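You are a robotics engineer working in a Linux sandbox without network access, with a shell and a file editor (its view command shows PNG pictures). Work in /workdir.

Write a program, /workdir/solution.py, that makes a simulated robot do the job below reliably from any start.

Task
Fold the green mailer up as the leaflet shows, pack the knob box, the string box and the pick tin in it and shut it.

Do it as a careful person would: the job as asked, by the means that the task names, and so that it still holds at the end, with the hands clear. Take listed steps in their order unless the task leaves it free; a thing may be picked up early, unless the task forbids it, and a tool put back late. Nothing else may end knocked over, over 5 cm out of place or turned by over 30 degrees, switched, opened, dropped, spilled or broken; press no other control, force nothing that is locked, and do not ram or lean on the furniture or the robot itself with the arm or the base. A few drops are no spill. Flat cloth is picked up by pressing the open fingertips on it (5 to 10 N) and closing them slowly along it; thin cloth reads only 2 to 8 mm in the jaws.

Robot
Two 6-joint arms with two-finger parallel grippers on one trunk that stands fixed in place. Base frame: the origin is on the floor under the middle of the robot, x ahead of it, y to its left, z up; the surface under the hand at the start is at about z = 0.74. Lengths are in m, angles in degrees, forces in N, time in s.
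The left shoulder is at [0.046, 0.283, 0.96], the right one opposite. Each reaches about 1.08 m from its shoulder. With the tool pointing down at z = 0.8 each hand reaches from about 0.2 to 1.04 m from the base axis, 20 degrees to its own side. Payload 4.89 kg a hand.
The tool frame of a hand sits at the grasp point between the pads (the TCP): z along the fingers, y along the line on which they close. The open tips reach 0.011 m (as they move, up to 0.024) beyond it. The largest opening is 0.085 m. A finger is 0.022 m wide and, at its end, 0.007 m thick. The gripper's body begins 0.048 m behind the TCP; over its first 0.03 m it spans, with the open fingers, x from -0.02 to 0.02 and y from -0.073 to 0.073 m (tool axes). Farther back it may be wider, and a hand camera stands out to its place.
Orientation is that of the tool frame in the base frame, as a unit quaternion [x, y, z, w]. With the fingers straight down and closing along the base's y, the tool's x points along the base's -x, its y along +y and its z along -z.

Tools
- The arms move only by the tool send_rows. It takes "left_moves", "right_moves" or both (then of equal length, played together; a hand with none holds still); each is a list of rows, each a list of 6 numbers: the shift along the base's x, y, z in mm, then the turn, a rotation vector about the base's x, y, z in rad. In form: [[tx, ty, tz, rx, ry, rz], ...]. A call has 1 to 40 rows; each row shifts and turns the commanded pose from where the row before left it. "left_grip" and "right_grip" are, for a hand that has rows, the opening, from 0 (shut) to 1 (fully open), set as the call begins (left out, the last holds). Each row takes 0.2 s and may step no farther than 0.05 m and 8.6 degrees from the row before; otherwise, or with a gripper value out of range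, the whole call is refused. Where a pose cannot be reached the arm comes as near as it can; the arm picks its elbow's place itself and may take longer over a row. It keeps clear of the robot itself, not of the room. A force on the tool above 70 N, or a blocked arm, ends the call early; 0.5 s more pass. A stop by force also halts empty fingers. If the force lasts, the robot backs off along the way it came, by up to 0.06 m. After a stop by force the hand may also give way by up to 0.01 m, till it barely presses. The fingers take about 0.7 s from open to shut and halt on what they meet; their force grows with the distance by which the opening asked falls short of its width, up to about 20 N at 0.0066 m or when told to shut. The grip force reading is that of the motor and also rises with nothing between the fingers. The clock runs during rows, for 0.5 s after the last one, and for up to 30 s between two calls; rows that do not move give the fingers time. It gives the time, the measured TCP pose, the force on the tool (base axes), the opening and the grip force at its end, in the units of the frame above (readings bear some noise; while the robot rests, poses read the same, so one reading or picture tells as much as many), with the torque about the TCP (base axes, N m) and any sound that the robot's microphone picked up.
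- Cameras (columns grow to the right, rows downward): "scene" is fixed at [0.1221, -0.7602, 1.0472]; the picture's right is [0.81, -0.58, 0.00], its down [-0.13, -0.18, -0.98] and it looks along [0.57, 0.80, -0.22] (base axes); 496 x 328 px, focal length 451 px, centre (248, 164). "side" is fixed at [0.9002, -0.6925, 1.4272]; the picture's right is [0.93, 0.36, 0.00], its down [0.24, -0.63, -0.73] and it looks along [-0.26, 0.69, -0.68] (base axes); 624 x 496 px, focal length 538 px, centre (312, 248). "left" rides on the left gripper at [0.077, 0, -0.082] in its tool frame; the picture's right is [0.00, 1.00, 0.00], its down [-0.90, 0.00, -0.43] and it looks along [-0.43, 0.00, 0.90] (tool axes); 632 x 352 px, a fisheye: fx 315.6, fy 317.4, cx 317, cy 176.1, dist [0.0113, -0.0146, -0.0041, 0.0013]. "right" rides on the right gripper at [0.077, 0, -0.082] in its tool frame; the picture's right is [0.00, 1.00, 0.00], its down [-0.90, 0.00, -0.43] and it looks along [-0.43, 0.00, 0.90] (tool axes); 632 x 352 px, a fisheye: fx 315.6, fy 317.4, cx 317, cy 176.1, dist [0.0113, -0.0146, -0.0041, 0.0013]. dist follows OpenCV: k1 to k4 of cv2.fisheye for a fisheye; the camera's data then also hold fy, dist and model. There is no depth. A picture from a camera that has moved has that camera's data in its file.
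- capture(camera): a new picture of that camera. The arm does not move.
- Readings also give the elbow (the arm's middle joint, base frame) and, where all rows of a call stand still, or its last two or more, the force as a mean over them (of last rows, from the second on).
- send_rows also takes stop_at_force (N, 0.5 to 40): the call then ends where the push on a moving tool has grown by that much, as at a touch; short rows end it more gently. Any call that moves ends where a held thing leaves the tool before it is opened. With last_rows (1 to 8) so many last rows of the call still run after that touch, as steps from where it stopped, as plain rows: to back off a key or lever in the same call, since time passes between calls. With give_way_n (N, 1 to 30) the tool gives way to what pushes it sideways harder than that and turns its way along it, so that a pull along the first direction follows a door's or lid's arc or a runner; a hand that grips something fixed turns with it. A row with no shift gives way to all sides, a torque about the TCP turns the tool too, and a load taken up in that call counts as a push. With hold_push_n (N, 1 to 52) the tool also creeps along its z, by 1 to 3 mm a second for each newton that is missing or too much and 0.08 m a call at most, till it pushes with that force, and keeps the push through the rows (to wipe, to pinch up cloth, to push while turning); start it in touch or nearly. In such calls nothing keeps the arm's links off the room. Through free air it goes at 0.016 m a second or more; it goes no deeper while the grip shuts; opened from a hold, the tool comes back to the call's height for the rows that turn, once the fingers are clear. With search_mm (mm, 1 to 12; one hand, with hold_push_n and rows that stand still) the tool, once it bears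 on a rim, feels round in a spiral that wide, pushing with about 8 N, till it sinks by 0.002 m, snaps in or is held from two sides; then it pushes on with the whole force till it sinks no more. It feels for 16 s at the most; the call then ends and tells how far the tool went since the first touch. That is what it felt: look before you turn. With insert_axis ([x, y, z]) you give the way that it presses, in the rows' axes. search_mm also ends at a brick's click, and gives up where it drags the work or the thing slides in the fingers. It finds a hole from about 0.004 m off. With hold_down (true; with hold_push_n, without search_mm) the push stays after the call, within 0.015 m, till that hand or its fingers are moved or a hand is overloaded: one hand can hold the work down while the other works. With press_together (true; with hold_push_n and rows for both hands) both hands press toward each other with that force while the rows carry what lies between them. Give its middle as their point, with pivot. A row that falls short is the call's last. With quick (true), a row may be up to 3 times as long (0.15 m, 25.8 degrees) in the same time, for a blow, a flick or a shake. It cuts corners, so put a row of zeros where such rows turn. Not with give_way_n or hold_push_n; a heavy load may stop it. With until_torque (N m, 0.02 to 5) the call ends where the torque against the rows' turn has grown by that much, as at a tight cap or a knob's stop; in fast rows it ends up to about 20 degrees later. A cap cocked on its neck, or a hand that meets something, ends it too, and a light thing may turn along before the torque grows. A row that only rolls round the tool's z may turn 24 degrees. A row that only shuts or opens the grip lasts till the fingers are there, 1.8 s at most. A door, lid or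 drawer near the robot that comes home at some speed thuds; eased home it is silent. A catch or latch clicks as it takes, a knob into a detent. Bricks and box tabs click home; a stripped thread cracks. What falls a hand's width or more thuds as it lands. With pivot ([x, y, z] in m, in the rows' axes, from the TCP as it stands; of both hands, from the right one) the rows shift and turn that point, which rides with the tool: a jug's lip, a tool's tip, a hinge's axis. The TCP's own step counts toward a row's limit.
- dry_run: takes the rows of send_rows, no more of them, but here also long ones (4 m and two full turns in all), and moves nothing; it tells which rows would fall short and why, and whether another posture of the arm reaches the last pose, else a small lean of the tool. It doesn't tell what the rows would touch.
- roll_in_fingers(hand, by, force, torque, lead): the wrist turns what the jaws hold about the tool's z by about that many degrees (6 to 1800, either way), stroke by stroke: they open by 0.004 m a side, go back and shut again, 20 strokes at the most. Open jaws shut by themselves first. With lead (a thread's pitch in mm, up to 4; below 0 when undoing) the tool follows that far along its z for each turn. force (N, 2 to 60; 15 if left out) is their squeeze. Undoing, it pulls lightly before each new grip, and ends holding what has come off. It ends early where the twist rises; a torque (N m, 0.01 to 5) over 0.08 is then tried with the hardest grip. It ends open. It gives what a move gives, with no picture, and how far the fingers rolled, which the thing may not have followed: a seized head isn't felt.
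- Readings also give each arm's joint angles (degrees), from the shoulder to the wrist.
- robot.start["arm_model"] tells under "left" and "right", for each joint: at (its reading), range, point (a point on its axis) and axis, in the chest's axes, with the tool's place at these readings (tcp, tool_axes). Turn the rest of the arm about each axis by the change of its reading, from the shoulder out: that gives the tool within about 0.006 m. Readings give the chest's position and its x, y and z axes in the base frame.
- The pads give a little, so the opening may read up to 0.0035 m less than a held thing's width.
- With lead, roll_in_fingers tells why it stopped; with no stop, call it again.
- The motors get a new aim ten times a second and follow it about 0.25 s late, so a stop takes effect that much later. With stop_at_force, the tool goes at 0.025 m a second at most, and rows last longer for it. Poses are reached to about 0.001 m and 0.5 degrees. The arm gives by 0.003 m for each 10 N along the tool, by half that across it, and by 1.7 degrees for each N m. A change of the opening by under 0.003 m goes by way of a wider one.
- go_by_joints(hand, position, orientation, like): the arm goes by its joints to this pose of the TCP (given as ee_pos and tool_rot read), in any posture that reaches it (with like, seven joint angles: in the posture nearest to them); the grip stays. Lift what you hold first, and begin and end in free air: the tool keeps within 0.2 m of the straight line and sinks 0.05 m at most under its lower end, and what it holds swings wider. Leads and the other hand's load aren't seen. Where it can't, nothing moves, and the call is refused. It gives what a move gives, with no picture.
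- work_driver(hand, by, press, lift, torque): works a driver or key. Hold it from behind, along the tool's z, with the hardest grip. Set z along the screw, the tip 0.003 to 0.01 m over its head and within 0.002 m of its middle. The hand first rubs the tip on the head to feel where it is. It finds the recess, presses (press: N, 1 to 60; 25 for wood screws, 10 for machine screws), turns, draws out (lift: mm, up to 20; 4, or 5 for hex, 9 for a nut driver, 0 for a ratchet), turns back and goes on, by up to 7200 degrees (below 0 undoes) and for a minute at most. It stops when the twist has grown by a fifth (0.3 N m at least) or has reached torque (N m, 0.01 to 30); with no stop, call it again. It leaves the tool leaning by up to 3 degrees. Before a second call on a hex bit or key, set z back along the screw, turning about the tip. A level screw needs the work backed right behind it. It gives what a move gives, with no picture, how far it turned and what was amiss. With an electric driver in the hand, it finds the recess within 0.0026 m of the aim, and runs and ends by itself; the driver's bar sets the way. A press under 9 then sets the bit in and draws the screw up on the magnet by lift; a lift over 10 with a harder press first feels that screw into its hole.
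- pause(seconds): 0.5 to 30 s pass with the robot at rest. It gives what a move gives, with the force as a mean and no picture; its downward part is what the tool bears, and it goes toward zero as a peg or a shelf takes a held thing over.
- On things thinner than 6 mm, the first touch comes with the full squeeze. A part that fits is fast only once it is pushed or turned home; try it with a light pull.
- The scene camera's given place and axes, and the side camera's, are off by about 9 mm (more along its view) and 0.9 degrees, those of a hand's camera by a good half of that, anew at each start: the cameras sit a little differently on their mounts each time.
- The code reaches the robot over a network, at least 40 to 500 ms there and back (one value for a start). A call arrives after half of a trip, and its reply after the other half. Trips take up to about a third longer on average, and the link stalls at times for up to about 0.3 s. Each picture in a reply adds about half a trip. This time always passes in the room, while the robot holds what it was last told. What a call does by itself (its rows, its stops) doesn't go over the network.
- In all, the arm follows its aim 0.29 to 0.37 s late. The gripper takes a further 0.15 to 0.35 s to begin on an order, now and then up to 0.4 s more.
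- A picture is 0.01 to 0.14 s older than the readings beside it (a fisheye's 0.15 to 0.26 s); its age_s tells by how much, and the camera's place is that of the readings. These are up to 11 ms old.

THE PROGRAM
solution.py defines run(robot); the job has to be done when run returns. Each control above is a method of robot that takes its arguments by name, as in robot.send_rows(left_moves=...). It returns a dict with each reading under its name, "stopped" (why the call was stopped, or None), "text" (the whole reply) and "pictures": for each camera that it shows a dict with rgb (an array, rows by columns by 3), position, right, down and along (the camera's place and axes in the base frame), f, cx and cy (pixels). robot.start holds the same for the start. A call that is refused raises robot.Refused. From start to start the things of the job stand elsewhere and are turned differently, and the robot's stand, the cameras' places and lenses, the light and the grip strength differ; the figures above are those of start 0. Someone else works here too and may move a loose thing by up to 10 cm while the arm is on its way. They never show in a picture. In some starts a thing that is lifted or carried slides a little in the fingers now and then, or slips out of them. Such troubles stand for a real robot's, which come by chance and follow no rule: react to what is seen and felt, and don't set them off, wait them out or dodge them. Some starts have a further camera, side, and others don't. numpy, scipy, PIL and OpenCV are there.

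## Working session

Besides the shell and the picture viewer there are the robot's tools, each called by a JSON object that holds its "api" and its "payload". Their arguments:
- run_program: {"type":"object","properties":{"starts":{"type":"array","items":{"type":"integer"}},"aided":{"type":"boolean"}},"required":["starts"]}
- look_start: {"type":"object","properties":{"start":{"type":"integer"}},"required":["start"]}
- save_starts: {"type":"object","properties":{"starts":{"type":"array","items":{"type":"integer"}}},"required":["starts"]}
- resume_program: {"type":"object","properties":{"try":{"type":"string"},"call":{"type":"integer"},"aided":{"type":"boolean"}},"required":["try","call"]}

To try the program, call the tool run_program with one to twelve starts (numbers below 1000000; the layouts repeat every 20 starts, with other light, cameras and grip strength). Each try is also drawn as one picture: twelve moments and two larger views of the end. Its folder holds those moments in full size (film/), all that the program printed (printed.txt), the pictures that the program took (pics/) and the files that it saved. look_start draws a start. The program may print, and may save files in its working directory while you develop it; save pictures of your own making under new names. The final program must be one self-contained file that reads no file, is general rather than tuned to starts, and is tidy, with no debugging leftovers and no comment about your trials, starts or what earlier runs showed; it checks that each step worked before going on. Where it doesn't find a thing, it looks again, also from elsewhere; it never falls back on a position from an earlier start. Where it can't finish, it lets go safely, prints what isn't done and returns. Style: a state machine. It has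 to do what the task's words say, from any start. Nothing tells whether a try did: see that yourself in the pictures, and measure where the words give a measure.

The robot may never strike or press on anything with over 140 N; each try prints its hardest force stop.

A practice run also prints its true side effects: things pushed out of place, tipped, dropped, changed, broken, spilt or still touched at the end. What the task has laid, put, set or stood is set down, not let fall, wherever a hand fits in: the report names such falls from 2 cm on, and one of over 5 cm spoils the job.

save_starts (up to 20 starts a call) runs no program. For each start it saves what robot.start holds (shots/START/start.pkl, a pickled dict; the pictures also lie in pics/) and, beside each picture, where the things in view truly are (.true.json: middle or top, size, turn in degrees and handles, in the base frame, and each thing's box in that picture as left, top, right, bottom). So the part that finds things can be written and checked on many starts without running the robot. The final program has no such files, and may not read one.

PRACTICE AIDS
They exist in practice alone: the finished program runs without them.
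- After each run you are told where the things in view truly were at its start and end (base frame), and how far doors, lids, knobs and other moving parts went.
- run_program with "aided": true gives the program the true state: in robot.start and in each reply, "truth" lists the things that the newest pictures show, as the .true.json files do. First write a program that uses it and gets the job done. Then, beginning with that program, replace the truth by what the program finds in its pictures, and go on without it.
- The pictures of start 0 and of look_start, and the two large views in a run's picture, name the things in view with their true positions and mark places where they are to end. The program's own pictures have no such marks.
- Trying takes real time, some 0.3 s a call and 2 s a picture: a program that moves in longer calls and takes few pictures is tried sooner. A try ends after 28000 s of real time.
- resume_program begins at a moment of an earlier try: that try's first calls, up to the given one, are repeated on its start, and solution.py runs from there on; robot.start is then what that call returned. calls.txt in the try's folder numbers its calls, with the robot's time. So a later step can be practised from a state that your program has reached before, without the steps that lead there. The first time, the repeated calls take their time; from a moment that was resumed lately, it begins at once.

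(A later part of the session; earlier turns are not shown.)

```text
truly, at the end (base frame, m): green mailer middle [0.475, -0.05, 0.748], turned -88.0 degrees; knob box middle [0.449, 0.435, 0.751], turned -180.0 degrees; green mailer inside top [0.479, -0.05, 0.749], turned -88.0 degrees; string box middle [0.563, 0.295, 0.749], turned 0.0 degrees; pick tin middle [0.725, 0.19, 0.748], turned -100.0 degrees; green mailer left front ear middle [0.412, 0.062, 0.785], turned to -30.4 degrees (shut 90.0, open 0.0); green mailer right front ear middle [0.419, -0.166, 0.785], turned to -30.4 degrees (shut 90.0, open 0.0); green mailer left inner wall middle [0.469, 0.146, 0.748], turned to 0.1 degrees (shut 90.0, open 0.0); green mailer right inner wall middle [0.481, -0.246, 0.748], turned to 0.1 degrees (shut 90.0, open 0.0); green mailer left wall top middle [0.47, 0.113, 0.748], turned to -0.1 degrees (shut 90.0, open 0.0); green mailer right wall top middle [0.48, -0.213, 0.748], turned to -0.2 degrees (shut 90.0, open 0.0); green mailer left outer wall middle [0.471, 0.079, 0.748], turned to 0.1 degrees (shut 90.0, open 0.0); green mailer right outer wall middle [0.479, -0.179, 0.748], turned to 0.0 degrees (shut 90.0, open 0.0); green mailer left back ear middle [0.552, 0.07, 0.742], turned to 0.3 degrees (shut 90.0, open 0.0); green mailer right back ear middle [0.559, -0.165, 0.742], turned to 0.2 degrees (shut 90.0, open 0.0); green mailer front wall middle [0.427, -0.052, 0.785], turned to 88.6 degrees (shut 90.0, open 0.0)
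truly, parts that move: green mailer left outer wall turns from 90 (shut) to 0 (open) degrees: -0 at the start, -0.1 to 0.1 on the way, 0.1 at the end; green mailer left front ear turns from 90 (shut) to 0 (open) degrees: -0 at the start, -65.8 to 0.4 on the way, -30.4 at the end; green mailer left wall top turns from 90 (shut) to 0 (open) degrees: -0 at the start, -0.2 to 0.5 on the way, -0.1 at the end; green mailer left inner wall turns from 90 (shut) to 0 (open) degrees: -0 at the start, -0 to 0.2 on the way, 0.1 at the end; green mailer tuck flap turns from 90 (shut) to 0 (open) degrees: -0 at the start, -0 to 88 on the way, 45 at the end; green mailer right lid wing turns from 90 (shut) to 0 (open) degrees: 0 at the start, -0.1 to 0.2 on the way, 0.2 at the end; green mailer left lid wing turns from 90 (shut) to 0 (open) degrees: 0 at the start, -0.1 to 0.4 on the way, 0.4 at the end; green mailer left back ear turns from 90 (shut) to 0 (open) degrees: 0 at the start, 0 to 0.3 on the way, 0.3 at the end
Could not raise the back wall: the back wall did not come off the table.
Could not raise the back wall: the back wall did not come off the table.
Could not raise the back wall: the back wall did not come off the table.
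undone ['raise the back wall']

start 209: the program ran to its end; ended at 1137 s after 550 calls; force stops 0; side effects: none; picture: runs/044_start209/film.png
truly, at the start (base frame, m): green mailer middle [0.539, -0.17, 0.741], turned 50.0 degrees; knob box middle [0.555, 0.136, 0.751], turned -38.0 degrees; green mailer inside top [0.536, -0.168, 0.743], turned 50.0 degrees; string box middle [0.799, 0.172, 0.749], turned -91.0 degrees; pick tin middle [0.726, 0.119, 0.748], turned -3.0 degrees; tailpiece middle [0.61, 0.32, 0.746], turned -93.0 degrees; thumbwheel middle [0.74, 0.31, 0.765], turned -90.0 degrees; green mailer front wall middle [0.601, -0.223, 0.741], turned to 0.0 degrees (shut 90.0, open 0.0); saddle bridge middle [0.61, 0.383, 0.747], turned -87.0 degrees; green mailer right front ear middle [0.676, -0.133, 0.741], turned to -0.0 degrees (shut 90.0, open 0.0); thumbwheel middle [0.78, 0.31, 0.765], turned -90.0 degrees; green mailer left front ear middle [0.524, -0.312, 0.741], turned to -0.0 degrees (shut 90.0, open 0.0); dome knob middle [0.71, 0.383, 0.749], turned -90.0 degrees; green mailer right outer wall middle [0.622, -0.072, 0.741], turned to -0.0 degrees (shut 90.0, open 0.0); thumbwheel block middle [0.78, 0.31, 0.754], turned -90.0 degrees; green mailer left outer wall middle [0.455, -0.269, 0.741], turned to -0.0 degrees (shut 90.0, open 0.0)
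truly, at the end (base frame, m): green mailer middle [0.482, -0.13, 0.741], turned -84.0 degrees; knob box middle [0.489, -0.125, 0.754], turned 5.0 degrees; green mailer inside top [0.486, -0.13, 0.743], turned -84.0 degrees; string box middle [0.494, -0.173, 0.752], turned 4.0 degrees; pick tin middle [0.487, -0.083, 0.751], turned 5.0 degrees; green mailer right wall top middle [0.493, -0.225, 0.802], turned to 92.8 degrees (shut 90.0, open 0.0); green mailer left wall top middle [0.472, -0.035, 0.803], turned to 86.4 degrees (shut 90.0, open 0.0); green mailer right front ear middle [0.463, -0.228, 0.771], turned to 89.4 degrees (shut 90.0, open 0.0); green mailer right outer wall middle [0.493, -0.228, 0.772], turned to 89.6 degrees (shut 90.0, open 0.0); green mailer right inner wall middle [0.492, -0.221, 0.773], turned to 86.5 degrees (shut 90.0, open 0.0); green mailer right lid wing middle [0.492, -0.214, 0.779], turned to 95.8 degrees (shut 90.0, open 0.0); green mailer left outer wall middle [0.472, -0.032, 0.772], turned to 89.6 degrees (shut 90.0, open 0.0); green mailer left front ear middle [0.443, -0.039, 0.771], turned to 89.9 degrees (shut 90.0, open 0.0); green mailer left lid wing middle [0.474, -0.044, 0.779], turned to 91.5 degrees (shut 90.0, open 0.0); green mailer left inner wall middle [0.473, -0.039, 0.773], turned to 92.9 degrees (shut 90.0, open 0.0); green mailer right back ear middle [0.521, -0.222, 0.77], turned to 89.5 degrees (shut 90.0, open 0.0)
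truly, parts that move: green mailer front wall turns from 90 (shut) to 0 (open) degrees: 0 at the start, 0 to 158.2 on the way, 89.1 at the end; green mailer right front ear turns from 90 (shut) to 0 (open) degrees: -0 at the start, -68.3 to 167 on the way, 89.4 at the end; green mailer left front ear turns from 90 (shut) to 0 (open) degrees: -0 at the start, -68.3 to 169.3 on the way, 89.9 at the end; green mailer right outer wall turns from 90 (shut) to 0 (open) degrees: -0 at the start, -0.2 to 90.4 on the way, 89.6 at the end; green mailer left outer wall turns from 90 (shut) to 0 (open) degrees: -0 at the start, -0.2 to 90.4 on the way, 89.6 at the end; green mailer back wall turns from 90 (shut) to 0 (open) degrees: -0 at the start, -0.1 to 159.6 on the way, 91.2 at the end; green mailer left wall top turns from 90 (shut) to 0 (open) degrees: -0 at the start, -0.3 to 98.8 on the way, 86.4 at the end; green mailer left inner wall turns from 90 (shut) to 0 (open) degrees: -0 at the start, -0 to 110.6 on the way, 92.9 at the end
undone []

start 210: the program ran to its end; ended at 343 s after 180 calls; force stops 0; side effects: none; picture: runs/044_start210/film.png
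truly, at the start (base frame, m): green mailer middle [0.556, -0.23, 0.741], turned -81.0 degrees; knob box middle [0.591, 0.124, 0.751], turned -76.0 degrees; green mailer inside top [0.56, -0.229, 0.743], turned -81.0 degrees; string box middle [0.722, 0.017, 0.749], turned -145.0 degrees; pick tin middle [0.748, 0.111, 0.748], turned -124.0 degrees; thumbwheel middle [0.69, 0.21, 0.765], turned -90.0 degrees; thumbwheel middle [0.73, 0.21, 0.765], turned -90.0 degrees; tailpiece middle [0.56, 0.22, 0.746], turned -93.0 degrees; dome knob middle [0.66, 0.283, 0.749], turned -90.0 degrees; thumbwheel block middle [0.73, 0.21, 0.754], turned -90.0 degrees; switch tip middle [0.77, 0.21, 0.763], turned -90.0 degrees; saddle bridge middle [0.56, 0.283, 0.747], turned -87.0 degrees; dome knob middle [0.718, 0.283, 0.749], turned -90.0 degrees; dome knob middle [0.776, 0.283, 0.749], turned -90.0 degrees; green mailer right wall top middle [0.581, -0.391, 0.741], turned to -0.0 degrees (shut 90.0, open 0.0); green mailer right inner wall middle [0.586, -0.423, 0.741], turned to -0.0 degrees (shut 90.0, open 0.0)
truly, at the end (base frame, m): green mailer middle [0.467, -0.119, 0.743], turned -86.0 degrees; knob box middle [0.647, 0.12, 0.751], turned 4.0 degrees; green mailer inside top [0.471, -0.119, 0.744], turned -86.0 degrees; string box middle [0.444, 0.296, 0.749], turned -176.0 degrees; pick tin middle [0.748, 0.111, 0.748], turned -124.0 degrees; green mailer right front ear middle [0.413, -0.238, 0.774], turned to -31.4 degrees (shut 90.0, open 0.0); green mailer left front ear middle [0.395, -0.01, 0.774], turned to -31.4 degrees (shut 90.0, open 0.0); green mailer right inner wall middle [0.482, -0.315, 0.743], turned to 0.1 degrees (shut 90.0, open 0.0);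 green mailer left inner wall middle [0.452, 0.076, 0.743], turned to 0.1 degrees (shut 90.0, open 0.0); green mailer right wall top middle [0.48, -0.282, 0.743], turned to -0.2 degrees (shut 90.0, open 0.0); green mailer left wall top middle [0.454, 0.043, 0.743], turned to -0.2 degrees (shut 90.0, open 0.0); green mailer right outer wall middle [0.477, -0.248, 0.743], turned to 0.1 degrees (shut 90.0, open 0.0); green mailer left outer wall middle [0.457, 0.009, 0.743], turned to 0.1 degrees (shut 90.0, open 0.0); green mailer left back ear middle [0.538, 0.004, 0.742], turned to 0.3 degrees (shut 90.0, open 0.0); green mailer right back ear middle [0.556, -0.23, 0.742], turned to 0.2 degrees (shut 90.0, open 0.0); green mailer front wall middle [0.416, -0.123, 0.775], turned to 88.4 degrees (shut 90.0, open 0.0)
truly, parts that move: green mailer right wall top turns from 90 (shut) to 0 (open) degrees: -0 at the start, -0.4 to -0 on the way, -0.2 at the end; green mailer right inner wall turns from 90 (shut) to 0 (open) degrees: -0 at the start, -0 to 0.5 on the way, 0.1 at the end; green mailer right outer wall turns from 90 (shut) to 0 (open) degrees: -0 at the start, -0 to 0.3 on the way, 0.1 at the end; green mailer right front ear turns from 90 (shut) to 0 (open) degrees: -0 at the start, -68 to -0 on the way, -31.4 at the end; green mailer right back ear turns from 90 (shut) to 0 (open) degrees: 0 at the start, 0 to 0.2 on the way, 0.2 at the end; green mailer front wall turns from 90 (shut) to 0 (open) degrees: 0 at the start, 0 to 158.2 on the way, 88.4 at the end; green mailer left front ear turns from 90 (shut) to 0 (open) degrees: -0 at the start, -68 to -0 on the way, -31.4 at the end; green mailer left inner wall turns from 90 (shut) to 0 (open) degrees: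 -0 at the start, -0 to 0.3 on the way, 0.1 at the end
Could not raise the back wall: the back wall did not come off the table.
Could not raise the back wall: the back wall did not come off the table.
Could not raise the back wall: the back wall did not come off the table.
undone ['raise the back wall']

start 211: the program ran to its end; ended at 1048 s after 526 calls; force stops 1, the hardest at 70 N; side effects: none; picture: runs/044_start211/film.png
truly, at the start (base frame, m): green mailer middle [0.57, -0.145, 0.741], turned -150.0 degrees; knob box middle [0.459, 0.082, 0.751], turned -58.0 degrees; green mailer inside top [0.572, -0.149, 0.743], turned -150.0 degrees; string box middle [0.572, 0.17, 0.749], turned 167.0 degrees; pick tin middle [0.79, 0.1, 0.748], turned 7.0 degrees; green mailer back wall middle [0.611, -0.216, 0.741], turned to -0.0 degrees (shut 90.0, open 0.0); green mailer lid middle [0.652, -0.286, 0.741], turned to -0.0 degrees (shut 90.0, open 0.0); green mailer left back ear middle [0.712, -0.156, 0.741], turned to 0.0 degrees (shut 90.0, open 0.0); green mailer right back ear middle [0.509, -0.274, 0.741], turned to 0.0 degrees (shut 90.0, open 0.0); green mailer left lid wing middle [0.746, -0.23, 0.741], turned to 0.0 degrees (shut 90.0, open 0.0); tailpiece middle [0.61, 0.27, 0.746], turned -93.0 degrees; green mailer right lid wing middle [0.557, -0.341, 0.741], turned to 0.0 degrees (shut 90.0, open 0.0); saddle bridge middle [0.61, 0.333, 0.747], turned -87.0 degrees; green mailer tuck flap middle [0.69, -0.352, 0.741], turned to -0.0 degrees (shut 90.0, open 0.0); green mailer left outer wall middle [0.681, -0.08, 0.741], turned to -0.0 degrees (shut 90.0, open 0.0); green mailer right outer wall middle [0.458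, -0.211, 0.741], turned to -0.0 degrees (shut 90.0, open 0.0)
truly, at the end (base frame, m): green mailer middle [0.498, -0.164, 0.741], turned -85.0 degrees; knob box middle [0.506, -0.16, 0.754], turned 5.0 degrees; green mailer inside top [0.501, -0.164, 0.743], turned -85.0 degrees; string box middle [0.508, -0.215, 0.752], turned -177.0 degrees; pick tin middle [0.499, -0.118, 0.751], turned 5.0 degrees; green mailer right wall top middle [0.505, -0.259, 0.803], turned to 84.2 degrees (shut 90.0, open 0.0); green mailer left wall top middle [0.49, -0.069, 0.803], turned to 88.8 degrees (shut 90.0, open 0.0); green mailer right front ear middle [0.476, -0.261, 0.771], turned to 89.4 degrees (shut 90.0, open 0.0); green mailer right outer wall middle [0.505, -0.262, 0.772], turned to 89.6 degrees (shut 90.0, open 0.0); green mailer left front ear middle [0.461, -0.072, 0.771], turned to 89.4 degrees (shut 90.0, open 0.0); green mailer left outer wall middle [0.49, -0.066, 0.772], turned to 89.5 degrees (shut 90.0, open 0.0); green mailer right inner wall middle [0.505, -0.255, 0.774], turned to 95.1 degrees (shut 90.0, open 0.0); green mailer right lid wing middle [0.505, -0.25, 0.778], turned to 92.5 degrees (shut 90.0, open 0.0); green mailer left lid wing middle [0.492, -0.077, 0.778], turned to 90.0 degrees (shut 90.0, open 0.0); green mailer left inner wall middle [0.49, -0.073, 0.773], turned to 90.6 degrees (shut 90.0, open 0.0); green mailer right back ear middle [0.533, -0.257, 0.77], turned to 89.5 degrees (shut 90.0, open 0.0)
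truly, parts that move: green mailer back wall turns from 90 (shut) to 0 (open) degrees: -0 at the start, -0 to 160 on the way, 91.2 at the end; green mailer lid turns from 90 (shut) to 0 (open) degrees: -0 at the start, -15.9 to 90.9 on the way, 90.9 at the end; green mailer left back ear turns from 90 (shut) to 0 (open) degrees: 0 at the start, -69.3 to 167.1 on the way, 89.5 at the end; green mailer right back ear turns from 90 (shut) to 0 (open) degrees: 0 at the start, -69.3 to 165 on the way, 89.5 at the end; green mailer left lid wing turns from 90 (shut) to 0 (open) degrees: 0 at the start, 0 to 168.1 on the way, 90 at the end; green mailer right lid wing turns from 90 (shut) to 0 (open) degrees: 0 at the start, -0.1 to 172 on the way, 92.5 at the end; green mailer tuck flap turns from 90 (shut) to 0 (open) degrees: -0 at the start, -0 to 113.6 on the way, 88.7 at the end; green mailer left outer wall turns from 90 (shut) to 0 (open) degrees: -0 at the start, -0.2 to 90.3 on the way, 89.5 at the end
undone []

start 215: the program ran to its end; ended at 649 s after 326 calls; force stops 0; side effects: none; picture: runs/044_start215/film.png
truly, at the start (base frame, m): green mailer middle [0.66, -0.166, 0.741], turned -125.0 degrees; knob box middle [0.577, 0.099, 0.751], turned -138.0 degrees; green mailer inside top [0.663, -0.168, 0.743], turned -125.0 degrees; string box middle [0.686, 0.131, 0.749], turned 0.0 degrees; pick tin middle [0.834, 0.119, 0.748], turned 91.0 degrees; tailpiece middle [0.66, 0.27, 0.746], turned -93.0 degrees; thumbwheel middle [0.79, 0.26, 0.765], turned -90.0 degrees; thumbwheel middle [0.83, 0.26, 0.765], turned -90.0 degrees; saddle bridge middle [0.66, 0.333, 0.747], turned -87.0 degrees; dome knob middle [0.76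, 0.333, 0.749], turned -90.0 degrees; thumbwheel block middle [0.83, 0.26, 0.754], turned -90.0 degrees; switch tip middle [0.87, 0.26, 0.763], turned -90.0 degrees; dome knob middle [0.818, 0.333, 0.749], turned -90.0 degrees; green mailer right outer wall middle [0.585, -0.271, 0.741], turned to -0.0 degrees (shut 90.0, open 0.0); dome knob middle [0.876, 0.333, 0.749], turned -90.0 degrees; green mailer right wall top middle [0.565, -0.298, 0.741], turned to -0.0 degrees (shut 90.0, open 0.0)
truly, at the end (base frame, m): green mailer middle [0.498, -0.145, 0.741], turned -88.0 degrees; knob box middle [0.572, 0.193, 0.751], turned -176.0 degrees; green mailer inside top [0.502, -0.145, 0.743], turned -88.0 degrees; string box middle [0.686, 0.131, 0.749], turned 0.0 degrees; pick tin middle [0.834, 0.119, 0.748], turned 91.0 degrees; green mailer right inner wall middle [0.503, -0.283, 0.817], turned to 16.8 degrees (shut 90.0, open 0.0); green mailer right lid wing middle [0.557, -0.252, 0.852], turned to 0.4 degrees (shut 90.0, open 0.0); green mailer right wall top middle [0.503, -0.289, 0.785], turned to 45.7 degrees (shut 90.0, open 0.0); green mailer right front ear middle [0.472, -0.241, 0.771], turned to 88.9 degrees (shut 90.0, open 0.0); green mailer right outer wall middle [0.502, -0.266, 0.762], turned to 40.9 degrees (shut 90.0, open 0.0); green mailer right back ear middle [0.531, -0.239, 0.771], turned to 89.2 degrees (shut 90.0, open 0.0); green mailer tuck flap middle [0.536, -0.144, 0.922], turned to 44.2 degrees (shut 90.0, open 0.0); green mailer lid middle [0.553, -0.143, 0.852], turned to 1.1 degrees (shut 90.0, open 0.0); green mailer left inner wall middle [0.492, 0.051, 0.742], turned to 0.1 degrees (shut 90.0, open 0.0); green mailer front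 wall middle [0.447, -0.147, 0.772], turned to 89.8 degrees (shut 90.0, open 0.0); green mailer left wall top middle [0.493, 0.018, 0.742], turned to 0.3 degrees (shut 90.0, open 0.0)
truly, parts that move: green mailer right outer wall turns from 90 (shut) to 0 (open) degrees: -0 at the start, -0.2 to 90.7 on the way, 40.9 at the end; green mailer right wall top turns from 90 (shut) to 0 (open) degrees: -0 at the start, -0.3 to 98.2 on the way, 45.7 at the end; green mailer right back ear turns from 90 (shut) to 0 (open) degrees: 0 at the start, -69.7 to 168.7 on the way, 89.2 at the end; green mailer right front ear turns from 90 (shut) to 0 (open) degrees: -0 at the start, -74.8 to 171.1 on the way, 88.9 at the end; green mailer right inner wall turns from 90 (shut) to 0 (open) degrees: -0 at the start, -0 to 49.2 on the way, 16.8 at the end; green mailer back wall turns from 90 (shut) to 0 (open) degrees: -0 at the start, -0 to 160.1 on the way, 87.7 at the end; green mailer right lid wing turns from 90 (shut) to 0 (open) degrees: 0 at the start, 0 to 0.4 on the way, 0.4 at the end; green mailer left front ear turns from 90 (shut) to 0 (open) degrees: -0 at the start, -74.8 to 171 on the way, 75.9 at the end
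Could not lock the right side wall: a move was stopped (stopped in row 8 (right hand): the held thing left the tool; the commanded pose is now the measured one).
Could not lock the right side wall: the mailer cannot be made out.
Could not lock the right side wall: the mailer cannot be made out.
Could not lock the right side wall: the mailer cannot be made out.
undone ['lock the right side wall']

start 216: the program ran to its end; ended at 1063 s after 522 calls; force stops 0; side effects: none; picture: runs/044_start216/film.png
truly, at the start (base frame, m): green mailer middle [0.48, -0.156, 0.741], turned -81.0 degrees; knob box middle [0.541, 0.128, 0.751], turned 80.0 degrees; green mailer inside top [0.484, -0.155, 0.743], turned -81.0 degrees; string box middle [0.64, 0.177, 0.749], turned 0.0 degrees; pick tin middle [0.421, 0.128, 0.748], turned 144.0 degrees; thumbwheel middle [0.69, 0.26, 0.765], turned -90.0 degrees; thumbwheel middle [0.73, 0.26, 0.765], turned -90.0 degrees; switch tip middle [0.77, 0.26, 0.763], turned -90.0 degrees; thumbwheel block middle [0.73, 0.26, 0.754], turned -90.0 degrees; green mailer right back ear middle [0.578, -0.259, 0.741], turned to 0.0 degrees (shut 90.0, open 0.0); green mailer right lid wing middle [0.658, -0.238, 0.741], turned to 0.0 degrees (shut 90.0, open 0.0); dome knob middle [0.66, 0.333, 0.749], turned -90.0 degrees; tailpiece middle [0.56, 0.27, 0.746], turned -93.0 degrees; dome knob middle [0.718, 0.333, 0.749], turned -90.0 degrees; green mailer right wall top middle [0.506, -0.317, 0.741], turned to -0.0 degrees (shut 90.0, open 0.0); green mailer right outer wall middle [0.5, -0.283, 0.741], turned to -0.0 degrees (shut 90.0, open 0.0)
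truly, at the end (base frame, m): green mailer middle [0.485, -0.157, 0.741], turned -83.0 degrees; knob box middle [0.491, -0.153, 0.754], turned -176.0 degrees; green mailer inside top [0.489, -0.156, 0.743], turned -83.0 degrees; string box middle [0.495, -0.202, 0.752], turned 5.0 degrees; pick tin middle [0.493, -0.11, 0.751], turned -176.0 degrees; green mailer right wall top middle [0.496, -0.251, 0.803], turned to 87.2 degrees (shut 90.0, open 0.0); green mailer left wall top middle [0.474, -0.062, 0.803], turned to 86.4 degrees (shut 90.0, open 0.0); green mailer right front ear middle [0.467, -0.255, 0.771], turned to 89.4 degrees (shut 90.0, open 0.0); green mailer right outer wall middle [0.497, -0.255, 0.772], turned to 89.5 degrees (shut 90.0, open 0.0); green mailer right lid wing middle [0.496, -0.243, 0.778], turned to 90.6 degrees (shut 90.0, open 0.0); green mailer right inner wall middle [0.496, -0.247, 0.773], turned to 92.1 degrees (shut 90.0, open 0.0); green mailer left front ear middle [0.444, -0.066, 0.771], turned to 89.6 degrees (shut 90.0, open 0.0); green mailer left outer wall middle [0.473, -0.059, 0.772], turned to 89.6 degrees (shut 90.0, open 0.0); green mailer left inner wall middle [0.474, -0.066, 0.773], turned to 92.9 degrees (shut 90.0, open 0.0); green mailer left lid wing middle [0.476, -0.072, 0.778], turned to 93.7 degrees (shut 90.0, open 0.0); green mailer right back ear middle [0.524, -0.248, 0.77], turned to 89.5 degrees (shut 90.0, open 0.0)
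truly, parts that move: green mailer right back ear turns from 90 (shut) to 0 (open) degrees: 0 at the start, -69.8 to 172 on the way, 89.5 at the end; green mailer right lid wing turns from 90 (shut) to 0 (open) degrees: 0 at the start, 0 to 168.1 on the way, 90.6 at the end; green mailer right wall top turns from 90 (shut) to 0 (open) degrees: -0 at the start, -0.5 to 98.8 on the way, 87.2 at the end; green mailer right outer wall turns from 90 (shut) to 0 (open) degrees: -0 at the start, -0.2 to 90.5 on the way, 89.5 at the end; green mailer right inner wall turns from 90 (shut) to 0 (open) degrees: -0 at the start, -0 to 111.6 on the way, 92.1 at the end; green mailer right front ear turns from 90 (shut) to 0 (open) degrees: -0 at the start, -68.1 to 172 on the way, 89.4 at the end; green mailer left inner wall turns from 90 (shut) to 0 (open) degrees: -0 at the start, -0 to 111.1 on the way, 92.9 at the end; green mailer front wall turns from 90 (shut) to 0 (open) degrees: 0 at the start, 0 to 158.1 on the way, 89.1 at the end
undone []

start 217: the program ran to its end; ended at 1194 s after 583 calls; force stops 1, the hardest at 70 N; side effects: none; picture: runs/044_start217/film.png
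truly, at the start (base frame, m): green mailer middle [0.486, -0.126, 0.741], turned 13.0 degrees; knob box middle [0.678, 0.069, 0.751], turned 173.0 degrees; green mailer inside top [0.485, -0.122, 0.743], turned 13.0 degrees; string box middle [0.489, 0.221, 0.749], turned 135.0 degrees; pick tin middle [0.734, 0.208, 0.748], turned -152.0 degrees; green mailer right front ear middle [0.618, -0.179, 0.741], turned to -0.0 degrees (shut 90.0, open 0.0); thumbwheel middle [0.69, 0.31, 0.765], turned -90.0 degrees; thumbwheel middle [0.73, 0.31, 0.765], turned -90.0 degrees; switch tip middle [0.77, 0.31, 0.763], turned -90.0 degrees; dome knob middle [0.66, 0.383, 0.749], turned -90.0 degrees; green mailer front wall middle [0.504, -0.206, 0.741], turned to 0.0 degrees (shut 90.0, open 0.0); dome knob middle [0.718, 0.383, 0.749], turned -90.0 degrees; thumbwheel block middle [0.73, 0.31, 0.754], turned -90.0 degrees; dome knob middle [0.776, 0.383, 0.749], turned -90.0 degrees; green mailer right outer wall middle [0.612, -0.097, 0.741], turned to -0.0 degrees (shut 90.0, open 0.0); green mailer right wall top middle [0.645, -0.09, 0.741], turned to -0.0 degrees (shut 90.0, open 0.0)
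truly, at the end (base frame, m): green mailer middle [0.49, -0.125, 0.741], turned -86.0 degrees; knob box middle [0.495, -0.12, 0.754], turned -178.0 degrees; green mailer inside top [0.494, -0.125, 0.743], turned -86.0 degrees; string box middle [0.498, -0.17, 0.752], turned -179.0 degrees; pick tin middle [0.491, -0.078, 0.751], turned -178.0 degrees; green mailer right wall top middle [0.497, -0.22, 0.803], turned to 90.4 degrees (shut 90.0, open 0.0); green mailer left wall top middle [0.483, -0.03, 0.803], turned to 86.4 degrees (shut 90.0, open 0.0); green mailer right front ear middle [0.467, -0.222, 0.771], turned to 89.4 degrees (shut 90.0, open 0.0); green mailer right outer wall middle [0.497, -0.223, 0.772], turned to 89.5 degrees (shut 90.0, open 0.0); green mailer left front ear middle [0.454, -0.032, 0.771], turned to 89.4 degrees (shut 90.0, open 0.0); green mailer left outer wall middle [0.483, -0.027, 0.772], turned to 89.6 degrees (shut 90.0, open 0.0); green mailer right inner wall middle [0.496, -0.216, 0.773], turned to 88.9 degrees (shut 90.0, open 0.0); green mailer right lid wing middle [0.497, -0.209, 0.779], turned to 95.7 degrees (shut 90.0, open 0.0); green mailer left inner wall middle [0.483, -0.034, 0.773], turned to 92.9 degrees (shut 90.0, open 0.0); green mailer left lid wing middle [0.485, -0.039, 0.779], turned to 91.9 degrees (shut 90.0, open 0.0); green mailer right back ear middle [0.525, -0.218, 0.77], turned to 89.5 degrees (shut 90.0, open 0.0)
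truly, parts that move: green mailer right front ear turns from 90 (shut) to 0 (open) degrees: -0 at the start, -68.4 to 169.3 on the way, 89.4 at the end; green mailer front wall turns from 90 (shut) to 0 (open) degrees: 0 at the start, 0 to 158.3 on the way, 89.1 at the end; green mailer right outer wall turns from 90 (shut) to 0 (open) degrees: -0 at the start, -0.2 to 90.4 on the way, 89.5 at the end; green mailer right wall top turns from 90 (shut) to 0 (open) degrees: -0 at the start, -0.4 to 99.2 on the way, 90.4 at the end; green mailer tuck flap turns from 90 (shut) to 0 (open) degrees: -0 at the start, -0 to 116.2 on the way, 88.9 at the end; green mailer left front ear turns from 90 (shut) to 0 (open) degrees: -0 at the start, -68.4 to 168.5 on the way, 89.4 at the end; green mailer lid turns from 90 (shut) to 0 (open) degrees: -0 at the start, -15.7 to 90.9 on the way, 90.7 at the end; green mailer left lid wing turns from 90 (shut) to 0 (open) degrees: 0 at the start, -0.1 to 171 on the way, 91.9 at the end
Could not turn the mailer to the robot: a move was stopped (stopped in row 32 (right hand): the force on the tool passed its limit at 70 N (the readings are from after the stop); the commanded pose is now the measured one).
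Could not pack the pick tin: the pick tin left the fingers.
undone []
```

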